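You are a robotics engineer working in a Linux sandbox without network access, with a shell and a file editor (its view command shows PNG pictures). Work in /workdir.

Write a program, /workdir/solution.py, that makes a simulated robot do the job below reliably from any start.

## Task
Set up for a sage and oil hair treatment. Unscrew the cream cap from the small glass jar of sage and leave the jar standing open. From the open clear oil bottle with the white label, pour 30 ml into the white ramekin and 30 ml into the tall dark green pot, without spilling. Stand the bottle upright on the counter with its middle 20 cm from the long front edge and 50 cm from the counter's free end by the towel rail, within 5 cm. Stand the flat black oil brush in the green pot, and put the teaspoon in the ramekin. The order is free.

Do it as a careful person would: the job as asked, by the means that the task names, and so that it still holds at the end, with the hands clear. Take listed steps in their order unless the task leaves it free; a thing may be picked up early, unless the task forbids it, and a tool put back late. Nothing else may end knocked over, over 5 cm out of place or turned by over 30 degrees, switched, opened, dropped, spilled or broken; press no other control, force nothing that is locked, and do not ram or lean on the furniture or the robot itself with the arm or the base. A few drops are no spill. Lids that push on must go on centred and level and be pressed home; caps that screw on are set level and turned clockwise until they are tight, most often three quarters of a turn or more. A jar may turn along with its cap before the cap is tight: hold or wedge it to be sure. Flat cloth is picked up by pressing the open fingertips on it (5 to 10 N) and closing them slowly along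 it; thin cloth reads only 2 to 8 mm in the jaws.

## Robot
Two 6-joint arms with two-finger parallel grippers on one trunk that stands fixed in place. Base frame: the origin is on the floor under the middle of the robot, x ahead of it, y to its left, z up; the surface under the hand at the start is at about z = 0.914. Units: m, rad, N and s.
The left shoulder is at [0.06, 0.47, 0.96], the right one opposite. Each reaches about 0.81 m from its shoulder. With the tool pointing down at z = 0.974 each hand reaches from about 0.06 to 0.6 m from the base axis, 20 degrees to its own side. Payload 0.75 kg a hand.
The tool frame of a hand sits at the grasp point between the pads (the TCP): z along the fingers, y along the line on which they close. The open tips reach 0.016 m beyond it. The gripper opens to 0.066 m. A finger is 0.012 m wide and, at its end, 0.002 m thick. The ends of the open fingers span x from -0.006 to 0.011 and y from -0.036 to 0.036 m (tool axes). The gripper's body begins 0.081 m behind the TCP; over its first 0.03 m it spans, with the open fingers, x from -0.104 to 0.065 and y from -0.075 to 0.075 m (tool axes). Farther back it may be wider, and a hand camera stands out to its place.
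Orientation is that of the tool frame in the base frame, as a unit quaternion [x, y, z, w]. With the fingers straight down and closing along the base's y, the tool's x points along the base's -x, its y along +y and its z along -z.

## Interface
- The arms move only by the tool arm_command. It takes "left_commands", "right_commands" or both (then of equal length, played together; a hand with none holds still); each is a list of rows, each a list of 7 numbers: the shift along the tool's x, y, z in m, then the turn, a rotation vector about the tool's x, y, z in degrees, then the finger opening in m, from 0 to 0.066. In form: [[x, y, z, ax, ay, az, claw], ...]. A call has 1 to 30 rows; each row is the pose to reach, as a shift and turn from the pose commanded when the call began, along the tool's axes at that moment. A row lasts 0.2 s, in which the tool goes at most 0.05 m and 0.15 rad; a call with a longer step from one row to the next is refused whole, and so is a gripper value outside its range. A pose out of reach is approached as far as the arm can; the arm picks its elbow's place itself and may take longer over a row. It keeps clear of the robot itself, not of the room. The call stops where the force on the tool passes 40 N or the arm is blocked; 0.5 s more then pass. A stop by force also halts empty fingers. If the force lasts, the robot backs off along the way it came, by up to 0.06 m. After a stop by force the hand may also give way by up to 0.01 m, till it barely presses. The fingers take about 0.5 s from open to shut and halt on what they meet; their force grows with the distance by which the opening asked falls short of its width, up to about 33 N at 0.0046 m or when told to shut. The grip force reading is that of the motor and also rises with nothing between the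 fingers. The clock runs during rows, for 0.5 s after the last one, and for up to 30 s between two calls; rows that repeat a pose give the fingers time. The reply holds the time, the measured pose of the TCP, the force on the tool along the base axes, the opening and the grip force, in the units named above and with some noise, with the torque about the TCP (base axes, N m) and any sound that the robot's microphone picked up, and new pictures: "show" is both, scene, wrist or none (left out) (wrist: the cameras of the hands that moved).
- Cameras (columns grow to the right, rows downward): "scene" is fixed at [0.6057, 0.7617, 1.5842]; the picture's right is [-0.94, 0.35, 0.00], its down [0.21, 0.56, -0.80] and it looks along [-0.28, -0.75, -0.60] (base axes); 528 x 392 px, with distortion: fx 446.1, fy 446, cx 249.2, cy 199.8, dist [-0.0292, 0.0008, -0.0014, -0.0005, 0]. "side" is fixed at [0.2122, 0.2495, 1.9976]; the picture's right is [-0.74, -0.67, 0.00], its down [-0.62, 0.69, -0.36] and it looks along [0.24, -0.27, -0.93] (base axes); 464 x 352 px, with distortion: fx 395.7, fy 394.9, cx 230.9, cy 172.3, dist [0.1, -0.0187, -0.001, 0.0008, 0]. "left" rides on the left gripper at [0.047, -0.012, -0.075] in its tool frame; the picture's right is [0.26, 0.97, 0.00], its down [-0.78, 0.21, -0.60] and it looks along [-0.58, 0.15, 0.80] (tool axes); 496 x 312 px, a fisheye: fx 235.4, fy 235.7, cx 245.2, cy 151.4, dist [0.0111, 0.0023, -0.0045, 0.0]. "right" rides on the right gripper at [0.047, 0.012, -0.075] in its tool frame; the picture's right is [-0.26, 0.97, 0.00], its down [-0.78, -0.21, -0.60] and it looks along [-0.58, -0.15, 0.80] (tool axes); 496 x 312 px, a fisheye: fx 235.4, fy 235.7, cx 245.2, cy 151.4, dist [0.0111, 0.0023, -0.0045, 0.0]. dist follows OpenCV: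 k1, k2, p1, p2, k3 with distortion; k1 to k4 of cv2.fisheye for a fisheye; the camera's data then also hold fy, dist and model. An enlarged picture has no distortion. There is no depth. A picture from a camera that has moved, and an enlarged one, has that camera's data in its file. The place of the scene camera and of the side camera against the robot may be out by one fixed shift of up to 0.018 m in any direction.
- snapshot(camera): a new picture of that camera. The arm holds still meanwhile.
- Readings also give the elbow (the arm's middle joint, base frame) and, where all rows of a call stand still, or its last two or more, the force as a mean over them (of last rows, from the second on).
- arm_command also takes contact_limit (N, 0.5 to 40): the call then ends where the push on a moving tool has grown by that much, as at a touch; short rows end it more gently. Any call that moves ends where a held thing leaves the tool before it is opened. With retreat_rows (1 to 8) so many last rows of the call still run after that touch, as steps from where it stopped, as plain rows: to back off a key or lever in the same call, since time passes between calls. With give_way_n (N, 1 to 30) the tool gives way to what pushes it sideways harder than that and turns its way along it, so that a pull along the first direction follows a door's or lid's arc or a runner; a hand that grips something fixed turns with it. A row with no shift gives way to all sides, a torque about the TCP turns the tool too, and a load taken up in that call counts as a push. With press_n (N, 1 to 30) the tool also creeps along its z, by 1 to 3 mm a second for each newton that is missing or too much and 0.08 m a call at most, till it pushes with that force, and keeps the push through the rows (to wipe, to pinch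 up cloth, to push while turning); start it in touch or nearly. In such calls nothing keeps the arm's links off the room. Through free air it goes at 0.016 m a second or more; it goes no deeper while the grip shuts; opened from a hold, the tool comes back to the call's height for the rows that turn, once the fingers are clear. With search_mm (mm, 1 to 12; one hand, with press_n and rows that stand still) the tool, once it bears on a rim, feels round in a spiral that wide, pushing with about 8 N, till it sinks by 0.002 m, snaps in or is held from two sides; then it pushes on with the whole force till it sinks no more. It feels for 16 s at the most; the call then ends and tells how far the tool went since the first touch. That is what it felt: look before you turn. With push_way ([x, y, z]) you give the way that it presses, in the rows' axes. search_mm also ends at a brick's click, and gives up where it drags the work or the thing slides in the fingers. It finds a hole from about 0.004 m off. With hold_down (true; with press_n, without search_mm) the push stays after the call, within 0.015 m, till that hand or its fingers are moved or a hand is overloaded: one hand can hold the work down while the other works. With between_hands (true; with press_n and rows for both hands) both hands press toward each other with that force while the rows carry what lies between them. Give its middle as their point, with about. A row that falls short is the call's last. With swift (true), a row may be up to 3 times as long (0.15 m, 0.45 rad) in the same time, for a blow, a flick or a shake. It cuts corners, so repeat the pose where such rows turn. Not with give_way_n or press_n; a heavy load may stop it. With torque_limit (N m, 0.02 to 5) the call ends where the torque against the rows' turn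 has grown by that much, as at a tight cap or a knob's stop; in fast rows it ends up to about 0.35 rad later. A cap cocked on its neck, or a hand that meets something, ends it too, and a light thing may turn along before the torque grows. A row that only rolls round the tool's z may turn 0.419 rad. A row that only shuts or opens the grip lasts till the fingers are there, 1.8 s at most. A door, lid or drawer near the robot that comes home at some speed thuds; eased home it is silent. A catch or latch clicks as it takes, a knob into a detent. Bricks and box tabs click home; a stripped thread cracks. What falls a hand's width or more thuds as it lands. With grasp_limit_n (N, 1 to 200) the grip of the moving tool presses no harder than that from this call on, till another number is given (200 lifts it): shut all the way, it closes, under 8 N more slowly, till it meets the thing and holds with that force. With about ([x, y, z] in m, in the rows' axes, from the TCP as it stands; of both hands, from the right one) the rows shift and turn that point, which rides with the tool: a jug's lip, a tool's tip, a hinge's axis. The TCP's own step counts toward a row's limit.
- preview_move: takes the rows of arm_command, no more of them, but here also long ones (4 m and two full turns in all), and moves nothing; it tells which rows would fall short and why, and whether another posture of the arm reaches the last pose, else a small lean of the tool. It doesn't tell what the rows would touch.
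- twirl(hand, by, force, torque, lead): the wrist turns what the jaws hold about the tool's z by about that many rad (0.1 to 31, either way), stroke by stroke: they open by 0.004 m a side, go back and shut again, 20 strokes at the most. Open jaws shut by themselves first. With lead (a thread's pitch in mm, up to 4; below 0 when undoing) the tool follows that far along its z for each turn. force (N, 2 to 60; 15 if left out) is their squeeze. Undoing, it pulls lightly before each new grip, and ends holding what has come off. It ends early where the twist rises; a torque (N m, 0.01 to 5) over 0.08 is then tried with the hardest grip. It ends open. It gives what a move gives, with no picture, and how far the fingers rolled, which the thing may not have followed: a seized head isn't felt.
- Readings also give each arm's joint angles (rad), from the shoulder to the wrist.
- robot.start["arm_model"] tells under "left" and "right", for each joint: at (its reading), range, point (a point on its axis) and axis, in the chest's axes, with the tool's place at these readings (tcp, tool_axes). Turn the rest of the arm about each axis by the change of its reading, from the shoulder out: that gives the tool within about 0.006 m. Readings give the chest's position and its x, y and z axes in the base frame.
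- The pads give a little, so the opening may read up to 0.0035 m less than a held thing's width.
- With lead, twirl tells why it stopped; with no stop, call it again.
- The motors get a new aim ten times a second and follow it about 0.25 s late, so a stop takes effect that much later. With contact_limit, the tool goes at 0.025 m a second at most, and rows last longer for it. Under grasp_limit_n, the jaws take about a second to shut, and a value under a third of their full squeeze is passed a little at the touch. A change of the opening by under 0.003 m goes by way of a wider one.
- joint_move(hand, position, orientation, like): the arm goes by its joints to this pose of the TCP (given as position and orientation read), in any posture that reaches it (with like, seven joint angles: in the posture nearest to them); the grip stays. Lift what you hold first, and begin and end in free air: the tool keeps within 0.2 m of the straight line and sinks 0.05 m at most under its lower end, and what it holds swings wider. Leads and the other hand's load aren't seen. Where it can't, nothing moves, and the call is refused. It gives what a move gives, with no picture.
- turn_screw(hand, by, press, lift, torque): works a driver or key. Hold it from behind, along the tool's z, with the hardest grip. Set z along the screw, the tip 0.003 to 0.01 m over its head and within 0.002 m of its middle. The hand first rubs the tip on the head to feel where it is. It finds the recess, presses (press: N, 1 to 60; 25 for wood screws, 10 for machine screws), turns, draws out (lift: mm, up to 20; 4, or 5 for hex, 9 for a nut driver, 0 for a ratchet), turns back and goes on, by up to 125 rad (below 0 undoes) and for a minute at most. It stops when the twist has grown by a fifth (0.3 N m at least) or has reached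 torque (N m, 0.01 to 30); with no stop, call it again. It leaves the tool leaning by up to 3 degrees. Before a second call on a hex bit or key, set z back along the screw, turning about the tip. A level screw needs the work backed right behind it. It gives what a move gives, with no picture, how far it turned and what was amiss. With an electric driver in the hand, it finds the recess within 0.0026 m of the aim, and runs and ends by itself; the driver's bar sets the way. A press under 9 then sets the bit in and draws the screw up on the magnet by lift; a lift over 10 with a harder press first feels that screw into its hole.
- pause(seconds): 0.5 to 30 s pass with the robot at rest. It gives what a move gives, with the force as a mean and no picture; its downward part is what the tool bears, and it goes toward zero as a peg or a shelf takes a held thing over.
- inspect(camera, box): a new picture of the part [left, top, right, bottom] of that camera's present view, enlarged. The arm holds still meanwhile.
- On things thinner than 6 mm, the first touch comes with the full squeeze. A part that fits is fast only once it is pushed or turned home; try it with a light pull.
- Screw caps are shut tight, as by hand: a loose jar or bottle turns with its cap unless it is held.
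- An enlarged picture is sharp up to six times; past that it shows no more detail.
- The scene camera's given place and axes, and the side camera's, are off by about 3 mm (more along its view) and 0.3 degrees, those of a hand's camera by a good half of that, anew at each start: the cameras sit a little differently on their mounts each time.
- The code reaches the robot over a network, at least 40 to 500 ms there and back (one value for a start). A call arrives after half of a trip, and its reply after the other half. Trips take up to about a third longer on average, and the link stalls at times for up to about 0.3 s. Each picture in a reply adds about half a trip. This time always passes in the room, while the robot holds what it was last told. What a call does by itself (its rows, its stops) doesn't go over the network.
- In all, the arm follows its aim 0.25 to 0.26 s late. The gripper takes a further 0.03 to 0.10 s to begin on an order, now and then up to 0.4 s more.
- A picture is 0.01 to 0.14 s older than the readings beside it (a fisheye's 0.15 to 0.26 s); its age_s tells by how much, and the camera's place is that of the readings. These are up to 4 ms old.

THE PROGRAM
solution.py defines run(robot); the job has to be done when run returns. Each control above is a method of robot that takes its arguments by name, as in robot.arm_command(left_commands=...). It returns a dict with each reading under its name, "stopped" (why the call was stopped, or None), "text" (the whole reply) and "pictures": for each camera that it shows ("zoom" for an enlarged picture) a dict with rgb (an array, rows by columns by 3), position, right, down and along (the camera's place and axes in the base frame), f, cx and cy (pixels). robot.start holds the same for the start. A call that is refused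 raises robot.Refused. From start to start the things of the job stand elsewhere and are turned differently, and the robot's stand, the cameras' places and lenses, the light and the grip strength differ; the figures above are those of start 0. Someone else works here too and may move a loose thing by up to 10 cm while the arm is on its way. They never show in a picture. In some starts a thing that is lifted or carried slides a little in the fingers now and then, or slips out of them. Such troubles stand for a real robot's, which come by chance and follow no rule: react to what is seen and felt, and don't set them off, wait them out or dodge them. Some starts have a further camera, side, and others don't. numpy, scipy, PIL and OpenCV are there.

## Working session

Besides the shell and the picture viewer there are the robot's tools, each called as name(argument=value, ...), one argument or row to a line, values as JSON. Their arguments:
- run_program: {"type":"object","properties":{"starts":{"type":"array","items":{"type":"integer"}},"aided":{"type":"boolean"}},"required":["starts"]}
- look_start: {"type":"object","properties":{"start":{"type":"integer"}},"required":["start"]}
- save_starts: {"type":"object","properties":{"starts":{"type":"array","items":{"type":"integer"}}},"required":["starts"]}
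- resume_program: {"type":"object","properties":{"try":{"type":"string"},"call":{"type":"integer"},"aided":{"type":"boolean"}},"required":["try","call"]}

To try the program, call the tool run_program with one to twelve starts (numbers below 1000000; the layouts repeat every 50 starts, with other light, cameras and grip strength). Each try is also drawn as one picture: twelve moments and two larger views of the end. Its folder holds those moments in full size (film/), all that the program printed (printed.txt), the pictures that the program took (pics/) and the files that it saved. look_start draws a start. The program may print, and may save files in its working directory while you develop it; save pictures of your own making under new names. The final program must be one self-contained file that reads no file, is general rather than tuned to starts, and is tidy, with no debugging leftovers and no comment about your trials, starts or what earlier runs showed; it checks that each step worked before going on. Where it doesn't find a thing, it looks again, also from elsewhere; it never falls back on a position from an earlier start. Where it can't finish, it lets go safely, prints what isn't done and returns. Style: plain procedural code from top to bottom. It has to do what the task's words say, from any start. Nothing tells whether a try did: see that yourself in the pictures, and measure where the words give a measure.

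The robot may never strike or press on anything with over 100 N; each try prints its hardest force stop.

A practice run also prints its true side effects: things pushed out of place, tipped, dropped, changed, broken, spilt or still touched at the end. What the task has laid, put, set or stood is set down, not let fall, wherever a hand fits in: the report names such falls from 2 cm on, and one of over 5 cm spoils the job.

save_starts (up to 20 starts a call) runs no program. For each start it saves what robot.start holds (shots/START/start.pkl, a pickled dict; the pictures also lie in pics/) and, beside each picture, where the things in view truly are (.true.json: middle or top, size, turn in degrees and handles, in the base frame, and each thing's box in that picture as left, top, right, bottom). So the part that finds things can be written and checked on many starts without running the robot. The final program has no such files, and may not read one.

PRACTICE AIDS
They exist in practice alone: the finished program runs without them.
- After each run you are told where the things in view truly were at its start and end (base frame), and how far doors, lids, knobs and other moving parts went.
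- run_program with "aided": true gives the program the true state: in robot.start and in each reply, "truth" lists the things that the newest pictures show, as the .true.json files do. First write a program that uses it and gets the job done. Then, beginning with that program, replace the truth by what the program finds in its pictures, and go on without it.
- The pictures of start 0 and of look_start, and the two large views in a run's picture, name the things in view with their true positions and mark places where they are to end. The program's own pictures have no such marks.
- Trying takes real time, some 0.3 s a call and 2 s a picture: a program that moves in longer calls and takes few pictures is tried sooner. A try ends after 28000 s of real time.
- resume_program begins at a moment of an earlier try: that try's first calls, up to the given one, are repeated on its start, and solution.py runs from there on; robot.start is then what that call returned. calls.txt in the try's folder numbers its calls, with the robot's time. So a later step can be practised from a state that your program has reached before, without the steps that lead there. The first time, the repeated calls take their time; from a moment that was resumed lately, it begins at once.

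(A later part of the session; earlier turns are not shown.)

```bash
cd /workdir && cat src/g_task.py
```

```text
# ---------------------------------------------------------------- picking up and putting down

OPENING = {"bottle": OPEN, "jar": OPEN, "open jar": OPEN, "cap": OPEN, "brush": 0.034, "spoon": 0.03}
BACK_OFF = shift(0, 0, np.array([-0.07, -0.035, 0.0]))
CIRCLE = np.arange(24) * np.pi / 12


def handle_grasps(places):
    """Tool poses, in a flat thing's frame, with the fingertips on the counter at these places along its handle."""
    x, yaw, lean = combos(places, [0, np.pi], rad(np.arange(-48, 49, 12)))
    poses = shift(x, 0, 0.006 * np.abs(np.sin(lean)) - 0.001) @ aim(yaw, np.pi / 2 + lean) @ shift(0, 0, -0.016)
    return poses, 40 * np.abs(x - places[0]) + 0.3 * yaw + 2.5 * lean ** 2


# For each thing: tool poses in its frame, and their costs.
GRASPS = {
    "bottle": (np.r_[shift(0, 0, 0.05) @ aim(np.arange(36) * np.pi / 18, rad(22)) @ shift(0, 0, 0.006),
                     shift(0, 0, 0.078) @ aim(CIRCLE, rad(45)) @ shift(0, 0, 0.003)], np.repeat([0, 4], [36, 24])),
    "jar": (shift(0, 0, 0.093) @ aim(*combos(CIRCLE, rad([80, 65, 50]))), 0),
    "open jar": (shift(0, 0, 0.078) @ aim(*combos(CIRCLE, rad([80, 65, 50]))), 0),
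    "spoon": handle_grasps((-0.04, -0.054, -0.02, 0.005)),
    "brush": handle_grasps((-0.04, -0.065, -0.088, -0.005, 0.03)),
}


def reach(hand, plan, look, claw=None):
    """Goes to the start of the plan's cheapest option and looks, until what it sees leaves that option the best."""
    look_over()
    for looks in range(6):
        cost, q = plan()
        miss = np.nan_to_num(inv(tool_pose(hand)) @ tool_pose(hand, q[:, 0]) - np.eye(4), nan=1)
        here = (norm(miss[:, :3, 3], axis=1) < 0.018) & (norm(miss[:, :3, :3], axis=(1, 2)) < 0.2) & (looks > 0)
        best = (cost - 1.5 * here).argmin()
        if np.isinf(cost[best]):
            raise GiveUp(f"the {hand} hand has no room or reach")
        if here[best]:
            return best, q[best]
        travel(hand, q[best, 0], claw)
        look()
    raise GiveUp("the things keep moving")


def rate_grasps(hand, name, poses, grasps, way_in=BACK_OFF):
    """The cost of each grasp (last axis) of the thing at each of the poses, and the postures."""
    tools = poses[..., None, :, :] @ grasps
    runs = np.concatenate([tools.reshape(-1, 1, 4, 4) @ way_in, shift(0, 0, 0.03) @ tools.reshape(-1, 1, 4, 4)], 1)
    cost, q = rate(hand, runs, OPENING[name], None, (name, "counter"))
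    return cost.reshape(tools.shape[:-2]), q


def grasp(hand, name, grasps, extra=lambda: 0, way_in=BACK_OFF):
    """Shuts the fingers on the thing with the best of the grasps. Gives the thing's pose in the tool frame."""
    def plan():
        cost, q = rate_grasps(hand, name, S.place[name], grasps, way_in)
        return cost + extra(), q

    best, _ = reach(hand, plan, lambda: look_at(name, hand), OPENING[name])
    target = S.place[name] @ grasps[best]
    glide(hand, target @ way_in[0], tolerance=0.005)
    glide(hand, target @ shift(0, 0, -0.018 if name in FLAT else -0.04))
    look_at(name, hand)
    moved = (S.place[name] @ grasps[best] - target)[:3, 3]
    if norm(moved) > 0.012:
        raise GiveUp(f"the {name} has been moved")
    target = shift(moved) @ target
    if name in FLAT:
        touch_down(hand, target)
    else:
        glide(hand, target @ shift(0, 0, -0.03), rounds=2)
        glide(hand, target, step=0.004, tolerance=0.003, rounds=1)
    short = (inv(tool_pose(hand)) @ target)[:3, 3] * [1, 0, 1]
    if not 0.5 * WIDTH[name] < fingers(hand, 0) < WIDTH[name] + 0.006:
        raise GiveUp(f"the fingers missed the {name}")
    return shift(short) @ inv(target) @ S.place[name]


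def pick(hand, name, suits=lambda grips: 0):
    """Picks the thing up and lifts it a little. suits gives the cost of going on with each pose in the tool frame."""
    grasps, awkward = GRASPS[name]
    S.held[hand] = (name, grasp(hand, name, grasps, lambda: awkward + suits(inv(grasps))))
    S.origin.setdefault(name, S.place.pop(name))
    glide(hand, shift(0, 0, 0.03) @ tool_pose(hand), step=0.005, tolerance=0.005)
    look_in_hand(hand)


def pick_cost(hand, name, poses, suits=lambda grips: 0):
    grasps, awkward = GRASPS[name]
    extra = awkward + suits(inv(grasps)) + np.zeros(len(grasps))
    usable = extra < 20
    return (rate_grasps(hand, name, poses, grasps[usable])[0] + extra[usable]).min(-1, initial=np.inf)


def rate_put(hand, load, targets, rise=0.03, touch=("counter",)):
    """The cost of lowering the load to each target from above and of drawing the open hand back."""
    tools = (targets @ inv(load[1]))[:, None]
    cost, q = rate_postures(hand, shift(0, 0, np.array([rise, rise / 2, 0])) @ tools, WIDTH[load[0]], load, touch)
    usable = np.isfinite(cost).any(0)
    cost[:, usable] += rate_postures(hand, tools[usable] @ BACK_OFF[::-1], OPENING[load[0]], None, touch)[0]
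    return cheaper(cost / 2, q)


def lower(hand, options, rise=0.03, into=None):
    """Lowers the load onto the best of the targets that options() gives with their costs."""
    def plan():
        targets, extra = options()
        cost, q = rate_put(hand, S.held[hand], targets, rise, ("counter", into))
        return cost + extra, q

    def look():
        picture = look_in_hand(hand)
        if into is None:
            look_over()
        else:
            check_place(into, [picture])

    best, _ = reach(hand, plan, look)
    target = options()[0][best] @ inv(S.held[hand][1])
    glide(hand, shift(0, 0, rise) @ target)
    if into is None:
        touch_down(hand, target)
    else:
        glide(hand, shift(0, 0, 0.012) @ target, rounds=3)
        glide(hand, target, step=0.004, rounds=0)
        pressed = tool_pose(hand)[2, 3] - target[2, 3] - 0.003
        if pressed > 0.002:
            glide(hand, shift(0, 0, pressed) @ tool_pose(hand), rounds=0)


def let_go(hand, claw):
    """Opens the fingers and draws them straight back, as far as the arm allows."""
    fingers(hand, claw)
    for distance in (0.07, 0.05, 0.03):
        pose = tool_pose(hand) @ shift(0, 0, -distance)
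        if within_limits(nearest(postures(hand, pose), joints(hand)), rad(1)):
            glide(hand, pose, tolerance=0.01)
            return


def release(hand):
    name, grip = S.held.pop(hand)
    pose = tool_pose(hand) @ grip
    if name in ROUND:
        pose = shift(*pose[:2, 3], COUNTER) @ spin(2, np.arctan2(pose[1, 0], pose[0, 0]))
    S.place[name] = pose
    let_go(hand, OPENING[name])


def standing_on(spots):
    """Poses of a thing on each of the spots, turned every way."""
    return (shift(spots)[:, None] @ spin(2, CIRCLE)).reshape(-1, 4, 4)


def set_aside(hand, taker=None, suits=lambda grips: 0):
    """Sets the held thing down on a free spot close by; with a taker, so that this hand can pick it up well."""
    name = S.held[hand][0]
    x, y = combos(S.edge + np.arange(0.06, 0.26, 0.03), S.end - np.arange(0.08, 0.9, 0.03))
    spots = np.stack([x, y, np.full(len(x), COUNTER)], -1)
    spots = spots[room_clearance(spots[:, None] + 0.005 * UP, np.zeros(1), {"counter": 1}) > 0.035]
    if "jar" in S.origin:
        spots = spots[norm(spots - S.origin["jar"][:3, 3], axis=1) > 0.08]
    far = norm(spots - tool_pose(hand)[:3, 3], axis=1)
    for user in {hand, taker or hand}:
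        far += 10 * np.maximum(0, norm(spots - SHOULDER[user], axis=1) - (0.55 if name in FLAT else 0.66))
    found, costs = np.zeros((0, 4, 4)), np.zeros(0)
    for batch in np.array_split(np.argsort(far), 5):
        targets, cost = standing_on(spots[batch]), np.repeat(far[batch], len(CIRCLE))
        putting = rate_put(hand, S.held[hand], targets)[0]
        usable = (putting < 8) & (apply(targets, body_balls(name)[:, :3])[..., 0].min(1) > S.edge + 0.02)
        if taker and usable.any():
            cost[usable] += pick_cost(taker, name, targets[usable], suits)
        found, costs = np.r_[found, targets[usable]], np.r_[costs, cost[usable]]
        if (cost + putting)[usable].min(initial=np.inf) < 3:
            break
    best = np.argsort(costs)[:150]
    if not np.isfinite(costs).any():
        raise GiveUp(f"there is no room to set the {name} down")
    lower(hand, lambda: (found[best], costs[best]))
    release(hand)


def fetch(hand, name, suits=lambda grips: 0):
    """Gets the thing into this hand in a way that suits, if need be by setting it down elsewhere first."""
    for _ in range(6):
        if S.held:
            holder = next(iter(S.held))
            if holder == hand and np.min(suits(S.held[hand][1][None])) < 9:
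                return
            set_aside(holder, hand, suits)
            if holder != hand:
                park(holder)
            continue
        need(name)
        cost = {taker: pick_cost(taker, name, S.place[name]) for taker in HANDS}
        if pick_cost(hand, name, S.place[name], suits) < min(cost.values()) + np.min(suits(inv(GRASPS[name][0]))) + 4:
            pick(hand, name, suits)
        else:
            pick(min(HANDS, key=lambda taker: cost[taker] + (taker != hand)), name)
    raise GiveUp(f"the {name} cannot be taken as needed")


# ---------------------------------------------------------------- the oil

PORTION, SHORTFALL = 30.0, 1.5
SPOUT = np.array([(0, 0, BOTTLE_TOP + 0.008)])


def pouring_cost(grips):
    """The fingers should be nearly level, and their camera see the label's marks and, through its gap, the oil."""
    angle, steep = np.degrees(window_angle(grips)), grips[..., 2, 2] < -0.55
    return 30 * steep + S.label_known * np.interp(angle, [12, 20, 32, 45, 55, 75, 85, 92, 96], [11, 6, 3, 0.6, 0, 0, 1.5, 6, 11])


def roll_for(tool, grip, tilt, side):
    """The roll of the wrist, to this side, that gives the bottle the tilt."""
    up, axis = tool[..., 2, :3], grip[:3, 2]
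    along, across = up[..., :2] @ axis[:2], up[..., 1] * axis[0] - up[..., 0] * axis[1]
    swing = np.arccos(np.clip((np.cos(tilt) - up[..., 2] * axis[2]) / np.hypot(along, across), -1, 1))
    return np.arctan2(across, along) + side * swing


def pour_options(hand, name, grip, tilt):
    """Places beside the vessel from which a roll of the wrist alone brings the bottle's mouth over it."""
    turn, side, lift = combos(rad(np.arange(-70, 71, 10)), [-1, 1], [0.0, 0.015, 0.03])
    vessel = S.place[name][:3, 3]
    ahead = inv(grip)[:3, 2]
    tools = spin(2, heading(hand, vessel) + turn - np.arctan2(ahead[1], ahead[0])) @ inv(grip)
    roll = roll_for(tools, grip, tilt, side)
    tipped = tools @ spin(2, roll) @ grip
    lip = apply(tipped, SPOUT)[:, 0]
    tools = shift(vessel + np.outer(HEIGHT[name] + 0.036 + lift, UP) - lip) @ tools
    runs = tools[:, None] @ shift(0, 0, -0.06 * np.eye(8)[0]) @ spin(2, np.outer(roll, np.r_[0, np.linspace(0, 1.03, 7)]))
    cost, q = rate(hand, runs, WIDTH["bottle"], ("bottle", grip))
    return cost + 100 * lift, q


def pouring_hand(name):
    grip = inv(GRASPS["bottle"][0][0])
    cost = {hand: pour_options(hand, name, grip, rad(90))[0].min() for hand in HANDS}
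    return min(HANDS, key=lambda hand: cost[hand] + 3 * (hand != next(iter(S.held), "right")))


def mouth_miss(hand, name, side):
    """How far from the vessel's middle a roll of the wrist would bring the oil down."""
    tool, grip = tool_pose(hand), S.held[hand][1]
    tipped = tool @ spin(2, roll_for(tool, grip, tilt_for(10), side)) @ grip
    return norm((apply(tipped, SPOUT)[0] - S.place[name][:3, 3])[:2])


def tip(hand, amount, side):
    """Rolls the bottle over until about this amount has run out, and back. Gives its tilt and the time it had it."""
    upright = joints(hand)[5] + roll_for(tool_pose(hand), S.held[hand][1], 0.0, 0)
    for short, speed in ((rad(9), 35), (0, 9)):
        roll_to(hand, joints(hand)[5] + roll_for(tool_pose(hand), S.held[hand][1], tilt_for(amount) - short, side), speed)
    tilt, times = np.arccos((tool_pose(hand) @ S.held[hand][1])[2, 2]), np.arange(0.5, 8, 0.1)
    seconds = times[np.abs(outflow(tilt + S.tilt_error, times) - amount).argmin()]
    call("pause", seconds=float(seconds))
    roll_to(hand, upright)
    call("pause", seconds=2.0)
    return tilt, seconds


def pour_some(hand, name, amount, side):
    """Pours about this amount, reads from the level how much it was and learns from that. Gives the hand's picture."""
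    S.filling, before = name, S.oil
    tilt, seconds = tip(hand, amount, side)
    errors = S.tilt_error + rad(np.linspace(-2, 2, 201))
    amounts = outflow(tilt + errors, seconds)
    picture = look_in_hand(hand)
    read_oil(hand, picture, before - amounts[-1] - 2, before - amounts[0] + 2)
    gone = before - S.oil
    S.tilt_error = errors[np.argmin(((amounts - gone) / (0.8 + 0.08 * gone)) ** 2 + ((errors - errors[100]) / rad(0.3)) ** 2)]
    return picture


def pour(name):
    """Pours the portion in ever smaller goes."""
    def look():
        check_place(name, [look_in_hand(hand)])

    if S.poured[name] > PORTION - SHORTFALL:
        return
    need(name)
    hand = pouring_hand(name)
    fetch(hand, "bottle", pouring_cost)
    side = None
    for _ in range(16):
        missing = PORTION - S.poured[name]
        if side is None or mouth_miss(hand, name, side) > 0.008:
            tilt = tilt_for(missing) if S.oil else rad(86)
            _, q = reach(hand, lambda: pour_options(hand, name, S.held[hand][1], tilt), look)
            glide(hand, tool_pose(hand, q[1]), tolerance=0.002)
            side, picture = np.sign(q[-1, 5] - q[1, 5]), look_in_hand(hand)
            read_oil(hand, picture, *((S.oil - (35 if S.filling else 6), S.oil + 6) if S.oil else (95, 145)))
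        else:
            picture = pour_some(hand, name, missing if missing < 4.5 else 0.62 * missing, side)
        if S.poured[name] > PORTION - SHORTFALL:
            return
        check_place(name, [picture])
    raise GiveUp("the oil does not run as it should")


def bottle_goal():
    return np.array([S.edge + 0.2, S.end - 0.5, COUNTER])


def near_goal(goal, turns):
    """Poses of a thing at and round its goal, turned by these angles, and their costs."""
    x, y, turn = combos(np.arange(-2, 3) * 0.0125, np.arange(-2, 3) * 0.0125, turns)
    off = np.hypot(x, y)
    return (shift(x, y, 0) @ goal @ spin(2, turn))[off < 0.03], (off[off < 0.03] / 0.012) ** 2


def stand_bottle():
    targets, cost = near_goal(shift(bottle_goal()), CIRCLE)
    for _ in range(3):
        if "bottle" in S.place:
            check_place("bottle")
            if norm(S.place["bottle"][:3, 3] - bottle_goal()) < 0.037:
                return
        hand = next(iter(S.held), "right")
        if hand == "left" and (rate_put(hand, S.held[hand], targets)[0] + cost).min() > 5:
            hand = "right"
        fetch(hand, "bottle")
        lower(hand, lambda: (targets, cost))
        release(hand)
        park(hand)
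    raise GiveUp("the bottle does not stay at its place")


# ---------------------------------------------------------------- the spoon and the brush

def spoon_targets():
    """The bowl on the ramekin's floor near the far wall and the handle just over the rim, with each pose's cost."""
    yaw, roll = combos(np.arange(18) * np.pi / 9, rad([0, -20, 20, -38, 38, -55, 55]))
    bowl = shift(S.place["ramekin"][:3, 3]) @ spin(2, yaw) @ shift(0.008, 0, 0.024)
    return bowl @ spin(1, rad(30)) @ spin(0, roll) @ shift(-0.046, 0, -0.009), 2.5 * roll ** 2


def brush_targets():
    """The bristles on the pot's floor and the handle leaning toward the rim, with each pose's cost."""
    yaw, lean = combos(np.arange(24) * np.pi / 12, [1, -1])
    foot = shift(S.place["pot"][:3, 3]) @ spin(2, yaw) @ shift(0.007 * lean, 0, 0.012)
    return foot @ spin(1, np.pi / 2 - lean * rad(11)) @ shift(-0.1, 0, -0.004), 0.3 * (lean < 0)


def put_costs(hand, name, targets, rise=0.03, into=None):
    """The function that gives, for poses of the thing in the tool frame, the cost of putting it on the best target."""
    poses, extra = targets
    touch = ("counter", into, name)
    return lambda grips: np.array([(rate_put(hand, (name, grip), poses, rise, touch)[0] + extra).min() for grip in grips])


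def stow(name, vessel, targets, rise):
    """Puts the spoon in the ramekin or the brush in the pot."""
    if name not in S.stowed:
        need(name, vessel)
        suits = {hand: put_costs(hand, name, targets(), rise, vessel) for hand in HANDS}
        hand = min(HANDS, key=lambda hand: min(pick_cost(hand, name, S.place[name], suits[hand]),
                                               5 + suits[hand](inv(GRASPS[name][0])).min()))
        fetch(hand, name, suits[hand])
        lower(hand, targets, rise, vessel)
        release(hand)
        S.stowed.add(name)
        park(hand)
    pictures = close_ups(S.place[vessel])
    track(vessel, pictures)
    pose, clearness = leaning_in(name, vessel, pictures)
    if clearness < 0.65:
        pictures += look_down_on(S.place[vessel])
        pose, clearness = leaning_in(name, vessel, pictures)
        fallen = find(name, pictures, S.place[vessel], CLEAR[name] + 0.15)
        if fallen is not None:
            S.place[name] = fallen
            S.stowed.remove(name)
        if fallen is not None or clearness < 0.45:
            raise GiveUp(f"the {name} is not seen in the {vessel}")
    S.place[name] = pose


# ---------------------------------------------------------------- the jar

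JAR_HOLDS = shift(0, 0, 0.04) @ aim(np.arange(72) * np.pi / 36, 0) @ shift(0, 0, 0.004)
CAP_GRASPS = shift(0, 0, 0.101) @ aim(CIRCLE, np.pi / 2)
CAP_WAY_IN = shift(0, 0, np.array([-0.04, 0.0]))


def rate_workplace(poses):
    """The cost of holding the jar level from beyond the counter's edge with the left hand, and of turning its cap."""
    return (rate_grasps("left", "jar", poses, JAR_HOLDS)[0].min(-1)
            + rate_grasps("right", "jar", poses, CAP_GRASPS, CAP_WAY_IN)[0].min(-1))


def unscrew():
    """The right hand turns the cap stroke by stroke and tries to lift it, until it comes and the jar stays."""
    def lift():
        return tool_pose("right")[2, 3] - tool_pose("left")[2, 3]

    seat, hold = (S.place["jar"] @ CAP_GRASPS[0])[:3, 3], tool_pose("left")
    for _ in range(4):
        fingers("right", OPEN)
        roll_to("right", HIGHEST[5] - rad(7), 40)
        back = -tool_pose("right")[:2, 0]
        glide("right", shift(seat) @ aim(np.arctan2(back[1], back[0]), np.pi / 2), step=0.004, rounds=3)
        if fingers("right", 0) < WIDTH["cap"] - 0.008:
            raise GiveUp("the fingers missed the cap")
        roll_to("right", LOWEST[5] + rad(7), 30)
        before = lift()
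        glide("right", shift(0, 0, 0.025) @ tool_pose("right"), step=0.002, rounds=0)
        if lift() - before > 0.016 and S.reply["right_finger_gap"] > WIDTH["cap"] - 0.008:
            glide("left", hold, step=0.003, tolerance=0.003, rounds=1)
            return
    raise GiveUp("the cap does not come off")


def take_cap_off():
    """The right hand stands the jar at the front edge, the left holds it there and the right unscrews the cap."""
    def options():
        x, y = combos(S.edge + np.array([0.036, 0.046]), np.arange(-0.26, 0.12, 0.02))
        spots = np.stack([x, y, np.full(len(x), COUNTER)], -1)
        return standing_on(spots), np.repeat(rate_workplace(shift(spots)) - 60 * (x - x[0]), len(CIRCLE))

    need("jar")
    if not S.loosened and rate_workplace(S.place["jar"]) > 8:
        pick("right", "jar")
        lower("right", options)
        release("right")
    grasp("left", "jar", JAR_HOLDS)
    grasp("right", "jar", CAP_GRASPS, way_in=CAP_WAY_IN)
    S.loosened = True
    unscrew()
    S.opened = True
    S.held["right"] = ("cap", inv(CAP_GRASPS[0]) @ shift(0, 0, JAR_TOP - CAP_HEIGHT))
    S.place["open jar"] = S.place.pop("jar")
    glide("right", shift(0, 0, 0.015) @ tool_pose("right"), step=0.004, rounds=0)
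    let_go("left", OPEN)
    park("left")
    set_aside("right")
    park("right")


def open_jar():
    """Takes the cap off, unless it lies on the counter or the jar is seen without it."""
    if S.opened and "cap" not in S.place:
        need("open jar")
        if refit("jar", close_ups(S.place["open jar"]), S.place["open jar"])[1] > CLEAR["jar"] + 0.2:
            S.opened, S.place["jar"] = False, S.place.pop("open jar")
    if not S.opened:
        take_cap_off()
    if "cap" in S.place:
        check_place("cap")


def return_jar():
    """Stands the open jar where it stood, turned as it was."""
    if not S.opened:
        raise GiveUp("its cap is still on")
    for _ in range(3):
        need("open jar")
        check_place("open jar")
        if "jar" not in S.origin or norm(S.place["open jar"][:3, 3] - S.origin["jar"][:3, 3]) < 0.035:
            return
        targets = near_goal(S.origin["jar"], rad([0, -10, 10]))
        pick("right", "open jar", put_costs("right", "open jar", targets))
        lower("right", lambda: targets)
        release("right")
        park("right")
    raise GiveUp("the jar does not stay at its place")


# ---------------------------------------------------------------- the job

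def need(*names):
    for name in names:
        if name not in S.place:
            search(name)


def recover():
    """Sets down what the hands hold and draws them back."""
    for hand in HANDS[::-1]:
        for _ in range(2):
            try:
                if hand in S.held:
                    set_aside(hand)
                elif tool_pose(hand)[2, 3] < COUNTER + 0.12:
                    let_go(hand, min(OPEN, S.reply[hand + "_finger_gap"] + 0.025))
                park(hand)
                break
            except S.troubles as reason:
                print(f"The {hand} hand cannot be drawn back: {reason}.")


def attempt(text, step, *arguments, tries=4):
    """Tries a step a few times. Tells whether it worked."""
    for _ in range(tries):
        try:
            step(*arguments)
            return True
        except S.troubles as reason:
            print(f"While trying to {text}: {reason}.")
            recover()
    return False


def run(robot):
    vars(S).update(robot=robot, reply=robot.start, troubles=(GiveUp, robot.Refused, ValueError, LookupError),
                   command={}, pull={}, claw={hand: OPEN for hand in HANDS}, map_placed=False,
                   error={hand: np.zeros(9) for hand in HANDS}, sightings={hand: [] for hand in HANDS},
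                   place={}, held={}, lost={}, origin={}, stowed=set(), loosened=False, opened=False,
                   label_known=False, oil=None, filling=None, tilt_error=0.0, poured=dict.fromkeys(VESSELS, 0.0))
    for hand in HANDS:
        restart_command(hand)
        S.pull[hand] *= 0
    if not attempt("survey the counter", survey):
        print("Not done: the whole job.")
        return
    for name in THINGS:
        attempt(f"find the {name}", need, name, tries=1)
    vessels = sorted(VESSELS, key=lambda name: S.place[name][1, 3] if name in S.place else 1)
    steps = [(f"pour 30 ml into the {name}", pour, name) for name in vessels] + [
        ("stand the bottle at its place", stand_bottle),
        ("put the teaspoon in the ramekin", stow, "spoon", "ramekin", spoon_targets, 0.05),
        ("unscrew the jar's cap", open_jar),
        ("put the jar back", return_jar),
        ("stand the brush in the pot", stow, "brush", "pot", brush_targets, 0.105)]
    for step in steps:
        attempt(*step)
    # A step that is done only checks its result, so this round is the final look.
    undone = [step[0] for step in steps if not attempt(*step, tries=2)]
    recover()
    print("Not done: " + "; ".join(undone) + "." if undone else "All done.")
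```

```bash
cd /workdir && cat dev/lib.py dev/dbg.py dev/mk.sh dev/st2.py dev/slips.py dev/pics.py dev/ed.py; ls; ls runs 2>/dev/null | tail -30
```

```text
# offline access to the library and to logged runs
import sys,pickle,json,os,glob,numpy as np,cv2
sys.path.insert(0,'/workdir/dev')
from mont import mont
for f in sorted(glob.glob('/workdir/src/[a-y]_*.py')): exec(compile(open(f).read(),f,'exec'))
def load(run):
    d=pickle.load(open(f'/workdir/runs/{run}/log.pkl','rb')); S.__dict__.update(d['S'])
    d['pics']=[dict(p,rgb=cv2.imdecode(p['rgb'],1)) for f in sorted(glob.glob(f'/workdir/runs/{run}/p[0-9]*.pkl')) for p in pickle.load(open(f,'rb'))]; return d
def show(ims,cols,name='a',scale=1):
    m=mont([np.ascontiguousarray(np.clip(i,0,255).astype(np.uint8)[...,::-1]) if i.ndim==3 else cv2.cvtColor(np.clip(i,0,255).astype(np.uint8),cv2.COLOR_GRAY2BGR) for i in ims],cols)
    if scale!=1: m=cv2.resize(m,None,fx=scale,fy=scale,interpolation=cv2.INTER_AREA)
    cv2.imwrite(f'/workdir/v/{name}.png',m)
def draw(im,pic,pts,col=(255,0,255),k=1):
    for u in project(pic,np.asarray(pts)).reshape(-1,2):
        if np.isfinite(u).all() and abs(u).max()<5000: cv2.circle(im,tuple(int(v) for v in np.round(((u+.5)*k-.5)*16)),8,col,-1,cv2.LINE_AA,4)
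np.set_printoptions(precision=4,suppress=True,linewidth=170)
TN={'jar':'sage jar','bottle':'coconut oil bottle','ramekin':'oil dish','pot':'brush pot','brush':'oil brush','spoon':'teaspoon','cap':'spice jar lid'}
SHOTS=sorted(int(n) for n in os.listdir('/workdir/shots'))
def shot(n):
    st=pickle.load(open(f'/workdir/shots/{n}/start.pkl','rb')); T={}; B={}
    for c in ('side','scene'):
        th=json.load(open(f'/workdir/shots/{n}/pics/000_{c}.true.json'))['things']; T.update({t['name']:t for t in th}); B[c]={t['name']:t['box'] for t in th if 'box' in t}
    P={c:dict(p,camera=c,pose=camera_pose(p)) for c,p in st['pictures'].items()}
    return st,T,B,P
def ring(r,z,n=24):
    a=np.arange(n)*2*np.pi/n; return np.c_[r*np.cos(a),r*np.sin(a),np.full(n,z)]
def fix_shift(T,B,P):
    'moves the fixed cameras so that the true boxes fit'
    for c in B:
        def res(x):
            out=[]
            for k in ('jar','bottle','ramekin','pot','cap'):
                if TN[k] in B[c]:
                    t=T[TN[k]]; sx,sy,sz=np.array(t['size'])/2
                    pts=apply(shift(t['centre'])@spin(2,rad(t['yaw'])),np.array(combos([-sx,sx],[-sy,sy],[-sz,sz])).T)
                    u=project(dict(P[c],pose=shift(x)@P[c]['pose']),pts); b=np.array(B[c][TN[k]])
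                    out+=list((u.min(0)+u.max(0))/2-(b[:2]+b[2:])/2)
            return np.r_[out,x/.01]
        x=least_squares(res,np.zeros(3),x_scale=.01,loss='soft_l1').x; P[c]['pose']=shift(x)@P[c]['pose']
def layouts():
    f='/workdir/dev/layouts.pkl'
    if not os.path.exists(f):
        L=[]
        for n in range(50):
            st,T,B,P=shot(n); e=T['counter front']['top']
            L.append(dict(edge=e[0]-.135,end=e[1]+.78,place={k:np.r_[T[TN[k]]['centre'][:2],rad(T[TN[k]]['yaw'])] for k in TN if k!='cap'}))
        pickle.dump(L,open(f,'wb'))
    return pickle.load(open(f,'rb'))
def restore(d,i):
    'state of the program at picture i, and the prepared picture'
    p=dict(d['pics'][i]); S.__dict__.update(p['S']); return prepare(p)
def lean_of(d,i,hand):
    'S.held after picture i (from the next picture)'
    return d['pics'][i+1]['S']['held'][hand][1]


# ======== debugging layer (not part of the final program)
import pickle, time as _time, sys as _sys, copy as _copy, os as _os
LOG=[]; TXT=[]; PICS=[]; TRUTH={}; CKPT={}
TN={'jar':'sage jar','open jar':'sage jar','bottle':'coconut oil bottle','ramekin':'oil dish','pot':'brush pot','brush':'oil brush','spoon':'teaspoon','cap':'spice jar lid'}
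def say(*a):
    TXT.append(f"[{len(LOG)} p{len(PICS)-1} t{S.reply['clock']:.0f}] "+' '.join(np.array2string(x,precision=4,suppress_small=True,max_line_width=200) if isinstance(x,np.ndarray) else (f'{x:.3g}' if isinstance(x,(float,np.floating)) else str(x)) for x in a))
_print=print
def print(*a): _print(*a); say('PRINT',*a)
_call=call
def call(control,**arguments):
    t0=_time.time(); r=_call(control,**arguments)
    LOG.append(dict(control=control,args=arguments,r={k:v for k,v in r.items() if k!='pictures'},wall=_time.time()-t0))
    if control not in('snapshot','inspect'):
        ex=[l for l in r['text'].split('\n') if l.strip() and not l.startswith(('left_','right_','chest','clock','stops so far')) and 'allow' not in l]
        if ex: say('REPLY',control,' | '.join(ex)[:400])
    if r.get('truth'): TRUTH.update({t['name']:t for t in r['truth']})
    return r
def state(): return _copy.deepcopy({k:v for k,v in vars(S).items() if k not in('robot','map','fixed','sightings','reply','troubles')})
def bare(p): return {k:v for k,v in p.items() if k not in('colours','plain','even','free')}
def keep(p):
    if p is not None:
        p['n']=len(LOG); p['i']=len(PICS); p['S']=dict(state(),reply={k:v for k,v in S.reply.items() if k not in('pictures','truth','text','arm_model')}); p['truth']=dict(TRUTH)
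        f=_sys._getframe(2); p['why']=[]
        while f and f.f_code.co_name!='run': p['why'].append(f.f_code.co_name); f=f.f_back
        PICS.append(p)
        if len(PICS)>24:
            PICS[-24]=bare(PICS[-24])
    return p
_hp=hand_picture; _reg=register; _fp=fixed_picture
def hand_picture(hand): return keep(_hp(hand))
def fixed_picture(camera,points=None): return keep(_fp(camera,points))
def register(picture,search=False):
    a=picture['pose']; m=_reg(picture,search); j=untwist(inv(a)@picture['pose'])
    say('  reg',picture.get('camera'),round(m[0],2),int(m[1]),(j[:3]*1000).round(1),np.degrees(j[3:]).round(1)); return m
def off(name,pose):
    t=TRUTH.get(TN[name])
    if not t: return ''
    c=apply(pose,[[0,0,{'brush':.004,'spoon':.007,'jar':.047}.get(name,HEIGHT.get(name,0)/2)]])[0]
    return f"true{((c-t['centre'])*1000).round().astype(int).tolist()} yaw{np.degrees(wrap(np.arctan2(pose[1,0],pose[0,0])-rad(t['yaw']))):.0f} tilt{np.degrees(np.arccos(np.clip(pose[2,2],-1,1))):.0f}/{t.get('tilt')}"
def wrapped(name,after):
    f=globals()[name]
    def g(*a,**k):
        before=state(); r=f(*a,**k); after(before,r,*a,**k); return r
    globals()[name]=g
def delta(a,b): j=untwist(inv(a)@b); return f"d{(j[:3]*1000).round(1).tolist()} r{np.degrees(j[3:]).round(1).tolist()}"
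_fit=fit
def fit(name,views,*a,**k):
    r=_fit(name,views,*a,**k)
    if _sys._getframe(3).f_code.co_name not in('look_over','g') or _sys._getframe(1).f_code.co_name!='refit': say('   fit',name,[p.get('i') for p,_ in views][:3],r[1],r[2],delta(np.eye(4),r[0]))
    return r
wrapped('look_at',lambda b,r,name,hand: say('look_at',name,hand,delta(b['place'][name],S.place[name]),off(name,S.place[name])))
wrapped('look_in_hand',lambda b,r,hand: say('in_hand',hand,S.held[hand][0],delta(b['held'][hand][1],S.held[hand][1]),'gap',S.reply[hand+'_finger_gap'],off(S.held[hand][0],tool_pose(hand)@S.held[hand][1])))
wrapped('look_over',lambda b,r: [say('look_over MOVED',n,delta(b['place'][n],S.place[n]),off(n,S.place[n])) for n in S.place if n in b['place'] and not np.allclose(b['place'][n],S.place[n])])
wrapped('search',lambda b,r,n: say('SEARCH',n,off(n,S.place[n])))
wrapped('survey',lambda b,r: say('survey',list(S.fixed),S.edge,S.end,(np.array([S.edge+.135,S.end-.78])-TRUTH['counter front']['top'][:2]).round(3) if TRUTH else '',[n+' '+off(n,p) for n,p in S.place.items()],[np.degrees(S.error[h][:6]).round(1) for h in HANDS]))
wrapped('oil_level',lambda b,r,p,pose,low,high: say('LEVEL',r,low,high,'window',np.degrees(window_angle(inv(p['pose']@inv(p['mount']))@pose))))
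wrapped('tip',lambda b,r,hand,amount,side: say('TIP',hand,amount,f'{np.degrees(tilt_for(amount)):.2f} {np.degrees(r[0]):.2f}',r[1]))
wrapped('pour_some',lambda b,r,hand,name,amount,side: say('POURED',name,f"want {amount:.1f} got {b['oil']-S.oil:.1f} sum {S.poured[name]:.1f} left {S.oil:.1f} e {np.degrees(S.tilt_error):.2f} miss {mouth_miss(hand,name,side)*1e3:.1f}"))
wrapped('fingers',lambda b,r,hand,claw: say('fingers',hand,claw,r,'z',tool_pose(hand)[2,3]-COUNTER,'F',np.array(S.reply[hand+'_contact_force'])))
wrapped('glide',lambda b,r,hand,pose,**k: say(' glide',hand,r,((tool_pose(hand)[:3,3]-pose[:3,3])*1000).round(1)) if k.get('rounds') in (0,1,4) else None)
wrapped('reach',lambda b,r,hand,*a: say('reach',hand,np.degrees(r[1][[0,-1]]).round().astype(int).tolist()))
wrapped('check_place',lambda b,r,name,*a: say('check_place',name,delta(b['place'][name],S.place[name]),off(name,S.place[name])))
wrapped('roll_to',lambda b,r,hand,a,*k: say(' roll',hand,np.degrees([a,joints(hand)[5]]).round(1),[(tool_pose(h)[:3,3]*1e3).round().astype(int).tolist() for h in HANDS],S.reply[hand+'_finger_gap']) if _sys._getframe(2).f_code.co_name=='unscrew' else None)
wrapped('fit_label',lambda b,r,p,pose,e: say('   fit label',r[1],r[2]*1e3,delta(pose,r[0])))
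_attempt=attempt
def attempt(text,step,*a,**kw):
    import traceback
    if not text.startswith('find'): say('=====',text); CKPT[len(LOG)]=dict(state(),sightings=_copy.deepcopy(S.sightings),text=text)
    if any(k in text for k in SKIP): return False
    def logged(*a):
        try: step(*a)
        except GiveUp: raise
        except Exception: TXT.append(traceback.format_exc()); raise
    try: return _attempt(text,logged,*a,**kw)
    except Exception:
        TXT.append(traceback.format_exc()); _print(traceback.format_exc()[-500:])
        try: recover()
        except Exception: TXT.append(traceback.format_exc())
    finally: open('trace.txt','w').write('\n'.join(TXT)+'\n')
_run=run
def run(robot):
    import traceback
    TRUTH.update({t['name']:t for t in robot.start.get('truth',[])})
    if NO_SIDE(robot): robot.start['pictures'].pop('side',None)
    t0=_time.time()
    try: _run(robot)
    except Exception:
        TXT.append(traceback.format_exc()); _print(traceback.format_exc()[-600:])
    TXT.append(f'real {_time.time()-t0:.0f} cpu {_time.process_time():.0f} poured {S.poured}')
    def packed(p): p=bare(p); p['rgb']=cv2.imencode('.png',p['rgb'])[1]; return p
    for k in range(0,len(PICS),25): pickle.dump([packed(p) for p in PICS[k:k+25]],open(f'p{k//25:02d}.pkl','wb'))
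    pickle.dump(dict(start=robot.start,log=LOG,ckpt=CKPT,S=dict(state(),sightings=S.sightings,fixed={c:bare(p) for c,p in S.fixed.items()}),map={c:v[:2] for c,v in getattr(S,'map',{}).items()}),open('log.pkl','wb'))
    open('trace.txt','w').write('\n'.join(TXT)+'\n')
SKIP=()
def NO_SIDE(robot): return int(abs(robot.start['pictures']['scene']['position'][0])*1e4)%3==0
#!/bin/bash
# mk.sh [extra dev file]: debug build;  mk.sh final: the plain program
cd /workdir
if [ "$1" = final ]; then cat src/[a-y]_*.py > solution.py; else cat src/[a-y]_*.py dev/dbg.py ${1:+dev/$1.py} > solution.py; fi
python3 -m py_compile solution.py; python3 -m pyflakes solution.py 2>/dev/null | head; date
exec(open('/workdir/dev/lib.py').read())
for run in ('012_start5','012_start16','012_start48','012_start7','014_start26','014_start33','014_start39','014_start43','014_start48','014_start7'):
    d=load(run); P=d['pics']; done=set()
    for p in P:
        if p['camera']!='scene' or 'close_ups' not in p['why']: continue
        for n,v in(('spoon','ramekin'),('brush','pot')):
            S.__dict__.update(p['S']); S.place=dict(S.place)
            u=project(p,S.place[v][:3,3])/p['rgb'].shape[1::-1]
            key=(n,n in S.stowed)
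            if np.abs(u-.5).max()>.2 or key in done or S.held: continue
            done.add(key); pics=[restore(d,p['i'])]
            if p['i']+1<len(P) and P[p['i']+1]['camera']=='side': pics.append(restore(d,p['i']+1))
            S.place=dict(S.place)
            if not key[1]: S.place[n]=(spoon_targets if n=='spoon' else brush_targets)()[0][np.random.default_rng(p['i']).integers(18)*(7 if n=='spoon' else 2)]
            o=[]
            for k in range(1,len(pics)+1):
                a=leaning_in(n,v,pics[:k])[1]; old=S.place[v]; keep=S.place.pop(n); ok=track(v,pics[:k]); S.place[n]=keep; mv=norm(S.place[v]-old)
                b=leaning_in(n,v,pics[:k])[1]; R=RESTING[n]; RESTING[n]=R[:2]+(9,); r=leaning_in(n,v,pics[:k]); RESTING[n]=R
                c=apply(r[0],[[0,0,.005]])[0]-S.place[v][:3,3]-(np.array(p['truth'][TN[n]]['centre'])-p['truth'][TN[v]]['centre']+[0,0,HEIGHT[v]/2])
                o.append(f'| {a:.2f} {b:.2f} all {r[1]:.2f} {ok} mv{mv*1e3:.0f}'+(f' err{norm(c)*1e3:.0f}' if key[1] else '')); S.place[v]=old
            print(run[2:],p['i'],key,*o)
exec(open('/workdir/dev/lib.py').read())
for run in sorted(os.listdir('/workdir/runs')):
    if run[:3]<sys.argv[1] or not os.path.exists(f'/workdir/runs/{run}/log.pkl'): continue
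    d=load(run); out=[]; ref={}
    for n,l in enumerate(d['log']):
        r=l['r']
        if 'left_position' not in r: continue
        S.reply=r; tr={t['name']:t for t in r.get('truth') or []}
        for h in HANDS:
            if r[h+'_finger_gap']>.02 or r[h+'_finger_gap']<.002: 
                if h in ref: k,a,b,m=ref.pop(h); out.append(f"{k}@{m} {np.round(a*1e3).astype(int).tolist()}->{np.round((b-a)*1e3).astype(int).tolist()}")
                continue
            for k in FLAT:
                if TN[k] in tr:
                    T=tool_pose(h); loc=apply(inv(T),[tr[TN[k]]['centre']])[0]
                    if norm(loc)<.11 and abs(loc[1])<.015 and T[2,3]>COUNTER+.035:
                        if h not in ref: ref[h]=[k,loc,loc,n]
                        elif T[2,3]>COUNTER+(.22 if k=='brush' else .09): ref[h][2]=loc
    print(run,*out)
# pics.py run cols i...
exec(open('/workdir/dev/lib.py').read())
d=load(sys.argv[1]); ims=[]
for i in map(int,sys.argv[3:]):
    p=restore(d,i); im=p['rgb'].copy()
    nxt=d['pics'][min(i+1,len(d['pics'])-1)]['S']['held']
    for h,(n,g) in S.held.items():
        for gg,col in((g,(255,0,255)),(nxt[h][1],(0,255,255))) if h in nxt else ((g,(255,0,255)),):
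            pose=tool_pose(h)@gg; eye=apply(inv(pose),[p['pose'][:3,3]])[0]
            draw(im,p,apply(pose,(label_edges if n=='bottle' else outline)(n,eye)[0]),col)
    ims.append(cv2.resize(im,(496,int(496*im.shape[0]/im.shape[1]))))
show(ims,int(sys.argv[2]))
def sub(f,a,b,n=1):
    f='/workdir/'+f; s=open(f).read(); assert s.count(a)>=1,(f,a); assert n==0 or s.count(a)==n,(f,a,s.count(a)); open(f,'w').write(s.replace(a,b))
def swap(f,name,new):
    'replaces the top-level function'
    import re
    f='/workdir/'+f; s=open(f).read(); m=re.search(r'^def '+name+r'\(.*?(?=^\S|\Z)',s,re.S|re.M); 
    m=re.search(r'^def '+name+r'\([^\n]*\n(?:(?:[ \t][^\n]*)?\n)*',s,re.M); assert m,name
    tail='\n\n' if m.end()<len(s) else ''
    open(f,'w').write(s[:m.start()]+(new.strip('\n')+'\n'+tail if new.strip() else '')+s[m.end():])
__pycache__
dev
pics
runs
shots
solution.py
src
start0
v
011_start8
011_start9
012_start16
012_start22
012_start26
012_start33
012_start39
012_start4
012_start43
012_start48
012_start5
012_start7
013_start17
013_start18
013_start19
013_start20
013_start21
013_start23
014_start26
014_start33
014_start39
014_start43
014_start48
014_start7
015_start24
015_start25
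015_start27
015_start28
015_start33
015_start39
```

```bash
cd /workdir && for r in 015_start27 015_start33; do echo $r; awk '/===== stand the brush/{c++} c==1' runs/$r/trace.txt | grep -vE '  reg ' | cut -c1-200 | head -50; done; python3 dev/pics.py 015_start27 3 108 109 110 111 112 113 114 115 116
```

```text
015_start27
[390 p106 t692] ===== stand the brush in the pot
[395 p109 t703] look_at brush left d[1.8, 0.6, 0.0] r[0.0, 0.0, -0.4] true[4, 0, 0] yaw-1 tilt0/0
[395 p109 t703] reach left [[-28, 10, 89, 1, 81, 13], [-28, 12, 95, 1, 73, 13]]
[399 p110 t709] look_at brush left d[0.8, -0.8, 0.0] r[0.0, 0.0, 0.1] true[4, -1, 0] yaw-1 tilt0/0
[405 p110 t717] fingers left 0 0.0109 z 0.0175 F [ 0.6 -1.6 16.5]
[408 p111 t720]    fit brush [111] 0.781 0.298 d[0.0, 0.0, 0.0] r[0.0, 0.0, 0.0]
[408 p111 t720] in_hand left brush d[-0.0, 0.0, 0.0] r[-0.0, 0.0, 0.0] gap 0.0109 true[4, 0, 0] yaw0 tilt1/1
[414 p114 t733]    fit brush [114] 0.742 0.298 d[4.1, 1.4, 6.3] r[0.0, -7.2, 0.5]
[414 p114 t733] in_hand left brush d[4.1, 1.4, 6.3] r[0.0, -7.2, 0.5] gap 0.0108 true[-4, 12, -3] yaw14 tilt72/87
[415 p115 t733]    fit pot [115, 114] 0.452 0.798 d[4.1, -2.9, 0.0] r[0.0, 0.0, 0.0]
[415 p115 t733]    fit pot [115, 114] 0.155 1 d[10.4, -13.9, 0.0] r[0.0, 0.0, 0.0]
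[415 p115 t733]    fit pot [115, 114] 0.148 0.91 d[5.3, 4.5, 0.0] r[0.0, 0.0, 0.0]
[415 p115 t733]    fit pot [115, 114] 0.238 0.843 d[8.8, 2.5, 0.0] r[0.0, 0.0, 0.0]
[415 p115 t733] check_place pot d[4.1, -2.9, 0.0] r[0.0, 0.0, 0.0] true[6, 1, 0] yaw177 tilt0/0
[415 p115 t733] reach left [[-23, 22, 73, -88, 53, -84], [-23, 28, 86, -101, 54, -63]]
[420 p115 t743]  glide left True [-1.5 -0.7 -3.1]
[421 p115 t744] fingers left 0.034 0.0339 z 0.151 F [ 1.7 -0.7  1. ]
[424 p116 t753]    fit pot [116] 0.4 0.955 d[0.0, 0.0, 0.0] r[0.0, 0.0, 0.0]
[424 p116 t753]    fit pot [116] 0.4 0.944 d[3.9, -1.1, 0.0] r[0.0, 0.0, 0.0]
[427 p117 t762]    fit brush [116, 117] 0.243 0.827 d[1.5, 1.4, 0.0] r[0.0, 0.0, 1.1]
[427 p117 t762]    fit brush [116, 117] 0.267 0.894 d[-1.6, -2.6, 0.0] r[0.0, 0.0, 4.8]
[427 p117 t762]    fit brush [116, 117] 0.119 1 d[-0.1, -3.7, 0.0] r[0.0, 0.0, -0.8]
[427 p117 t762] ===== pour 30 ml into the ramekin
[427 p117 t762] ===== pour 30 ml into the pot
[427 p117 t762] ===== stand the bottle at its place
[428 p118 t762]    fit bottle [118] 0.638 1 d[-0.4, -0.8, 0.0] r[0.0, 0.0, 0.0]
[428 p118 t762]    fit bottle [118] 0.503 1 d[1.2, -1.0, 0.0] r[0.0, 0.0, 0.0]
[428 p118 t762]    fit bottle [118] 0.233 1 d[2.4, -3.9, 0.0] r[0.0, 0.0, 0.0]
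[428 p118 t762]    fit bottle [118] 0.39 1 d[-3.7, -5.4, 0.0] r[0.0, 0.0, 0.0]
[428 p118 t762] check_place bottle d[-0.4, -0.8, 0.0] r[0.0, 0.0, 0.0] true[1, 3, 0] yaw-1 tilt0/0
[428 p118 t762] ===== put the teaspoon in the ramekin
[429 p119 t762]    fit ramekin [119] 0.927 0.955 d[1.8, -16.0, 0.0] r[0.0, 0.0, 0.0]
[429 p119 t762] ===== unscrew the jar's cap
[430 p120 t762]    fit cap [120] 0.982 1 d[0.0, 0.1, 0.0] r[0.0, 0.0, 0.0]
[430 p120 t762] check_place cap d[0.0, 0.1, 0.0] r[0.0, 0.0, 0.0] true[2, 2, 0] yaw29 tilt0/0
[430 p120 t762] ===== put the jar back
[431 p121 t762]    fit open jar [121] 0.711 1 d[0.2, -0.3, 0.0] r[0.0, 0.0, 0.0]
[431 p121 t762] check_place open jar d[0.2, -0.3, 0.0] r[0.0, 0.0, -0.0] true[6, -3, 0] yaw170 tilt0/0
015_start33
[375 p110 t639] ===== stand the brush in the pot
[377 p112 t639]    fit bottle [112] 0.452 1 d[-1.2, 2.1, 0.0] r[0.0, 0.0, 0.0]
[377 p112 t639]    fit bottle [112] 0.282 1 d[2.7, -9.3, 0.0] r[0.0, 0.0, 0.0]
[378 p113 t639]    fit open jar [113] 0.623 1 d[2.1, -0.3, 0.0] r[0.0, 0.0, 0.0]
[378 p113 t639]    fit open jar [113] 0.488 1 d[1.7, 0.7, 0.0] r[0.0, 0.0, 0.0]
[380 p114 t655] look_at brush left d[2.2, -2.0, 0.0] r[0.0, 0.0, 0.1] true[-5, 0, 0] yaw-1 tilt0/0
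[380 p114 t655] reach left [[-34, 37, 47, 7, 86, 131], [-33, 40, 50, 7, 81, 131]]
[386 p116 t662]    fit brush [116, 115] 0.0842 0.894 d[4.6, 11.5, 0.0] r[0.0, 0.0, 4.1]
[386 p116 t662]    fit brush [116, 115] 0.751 0.596 d[-1.5, 1.1, 0.0] r[0.0, 0.0, -1.0]
[386 p116 t662]    fit brush [116, 115] 0.58 0.606 d[8.4, 4.2, 0.0] r[0.0, 0.0, -1.5]
[386 p116 t662]    fit brush [116, 115] 0.111 0.673 d[-2.2, -2.7, 0.0] r[0.0, 0.0, 1.4]
[386 p116 t662] check_place brush d[56.0, 38.5, 0.0] r[0.0, 0.0, -0.4] true[-3, -1, 0] yaw0 tilt0/0
[386 p116 t662] look_at brush left d[56.0, 38.5, 0.0] r[0.0, 0.0, -0.4] true[-3, -1, 0] yaw0 tilt0/0
[386 p116 t662] PRINT While trying to stand the brush in the pot: the brush has been moved.
[387 p116 t665] fingers left 0.0588 0.0592 z 0.0334 F [-12.2   9.1  -1.5]
[391 p118 t674]    fit bottle [118] 0.457 1 d[-1.2, 2.1, 0.0] r[0.0, 0.0, 0.0]
[391 p118 t674]    fit bottle [118] 0.284 1 d[2.7, -9.3, 0.0] r[0.0, 0.0, 0.0]
[392 p119 t674]    fit open jar [119] 0.623 1 d[2.2, -0.4, 0.0] r[0.0, 0.0, 0.0]
[392 p119 t674]    fit open jar [119] 0.491 1 d[1.7, 0.7, 0.0] r[0.0, 0.0, 0.0]
[394 p120 t689] look_at brush left d[3.4, -0.3, 0.0] r[0.0, 0.0, -0.3] true[-7, -1, 0] yaw-0 tilt0/0
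[394 p120 t689] reach left [[-40, 40, 42, 8, 89, 127], [-39, 42, 46, 8, 83, 127]]
[403 p121 t700] look_at brush left d[-0.3, -1.3, 0.0] r[0.0, 0.0, -0.2] true[-7, 0, 0] yaw-1 tilt0/0
[412 p121 t711] fingers left 0 0.0108 z 0.0202 F [-8.   6.2  0.9]
[414 p122 t713]    fit brush [122] 0.801 0.394 d[-3.4, -0.9, 3.6] r[-0.1, -1.1, -0.2]
[414 p122 t713] in_hand left brush d[-3.4, -0.9, 3.6] r[-0.1, -1.1, -0.2] gap 0.0108 true[-3, 1, 3] yaw-1 tilt0/0
[416 p124 t713]    fit bottle [124] 0.449 1 d[-1.2, 2.2, 0.0] r[0.0, 0.0, 0.0]
[416 p124 t713]    fit bottle [124] 0.283 1 d[2.7, -9.3, 0.0] r[0.0, 0.0, 0.0]
[417 p125 t713]    fit open jar [125] 0.62 1 d[2.2, -0.4, 0.0] r[0.0, 0.0, 0.0]
[417 p125 t713]    fit open jar [125] 0.492 1 d[1.7, 0.8, 0.0] r[0.0, 0.0, 0.0]
[420 p126 t722]    fit brush [126] 0.632 0.356 d[3.2, -0.9, 1.2] r[-0.2, -0.5, -1.0]
[420 p126 t722] in_hand left brush d[0.0, 0.0, 0.0] r[0.0, 0.0, 0.0] gap 0.0109 true[-25, -4, 4] yaw-170 tilt79/98
[421 p127 t722]    fit pot [127, 126] 0.433 0.839 d[6.4, 0.9, 0.0] r[0.0, 0.0, 0.0]
[421 p127 t722]    fit pot [127, 126] 0.473 0.835 d[5.7, -6.6, 0.0] r[0.0, 0.0, 0.0]
[421 p127 t722]    fit pot [127, 126] 0.169 0.918 d[3.9, -5.7, 0.0] r[0.0, 0.0, 0.0]
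[421 p127 t722] check_place pot d[6.4, 0.9, 0.0] r[0.0, 0.0, 0.0] true[1, -4, 0] yaw-19 tilt0/0
[421 p127 t722] reach left [[-64, 31, 60, 90, 78, 88], [-64, 35, 74, 93, 79, 70]]
[425 p127 t730]  glide left True [-0.5 -0.2  0. ]
[426 p127 t732] fingers left 0.034 0.0341 z 0.169 F [0.5 1.  0.2]
[429 p128 t742]    fit pot [128] 0.479 0.954 d[-0.6, 1.2, 0.0] r[0.0, 0.0, 0.0]
[429 p128 t742]    fit pot [128] 0.486 0.943 d[2.7, -3.7, 0.0] r[0.0, 0.0, 0.0]
[429 p128 t742]    fit pot [128] 0.062 0.724 d[2.3, 5.4, 0.0] r[0.0, 0.0, 0.0]
[429 p128 t742] ===== pour 30 ml into the ramekin
[429 p128 t742] ===== pour 30 ml into the pot
[429 p128 t742] ===== stand the bottle at its place
[430 p129 t742]    fit bottle [129] 0.517 1 d[0.1, 0.0, 0.0] r[0.0, 0.0, 0.0]
[430 p129 t742]    fit bottle [129] 0.443 1 d[-1.0, 2.2, 0.0] r[0.0, 0.0, 0.0]
[430 p129 t742]    fit bottle [129] 0.283 1 d[2.7, -9.3, 0.0] r[0.0, 0.0, 0.0]
[430 p129 t742] check_place bottle d[0.1, 0.0, 0.0] r[0.0, 0.0, 0.0] true[-1, -9, 0] yaw0 tilt0/0
[430 p129 t742] ===== put the teaspoon in the ramekin
[431 p130 t742]    fit ramekin [130] 0.902 0.802 d[0.5, 0.2, 0.0] r[0.0, 0.0, 0.0]
```

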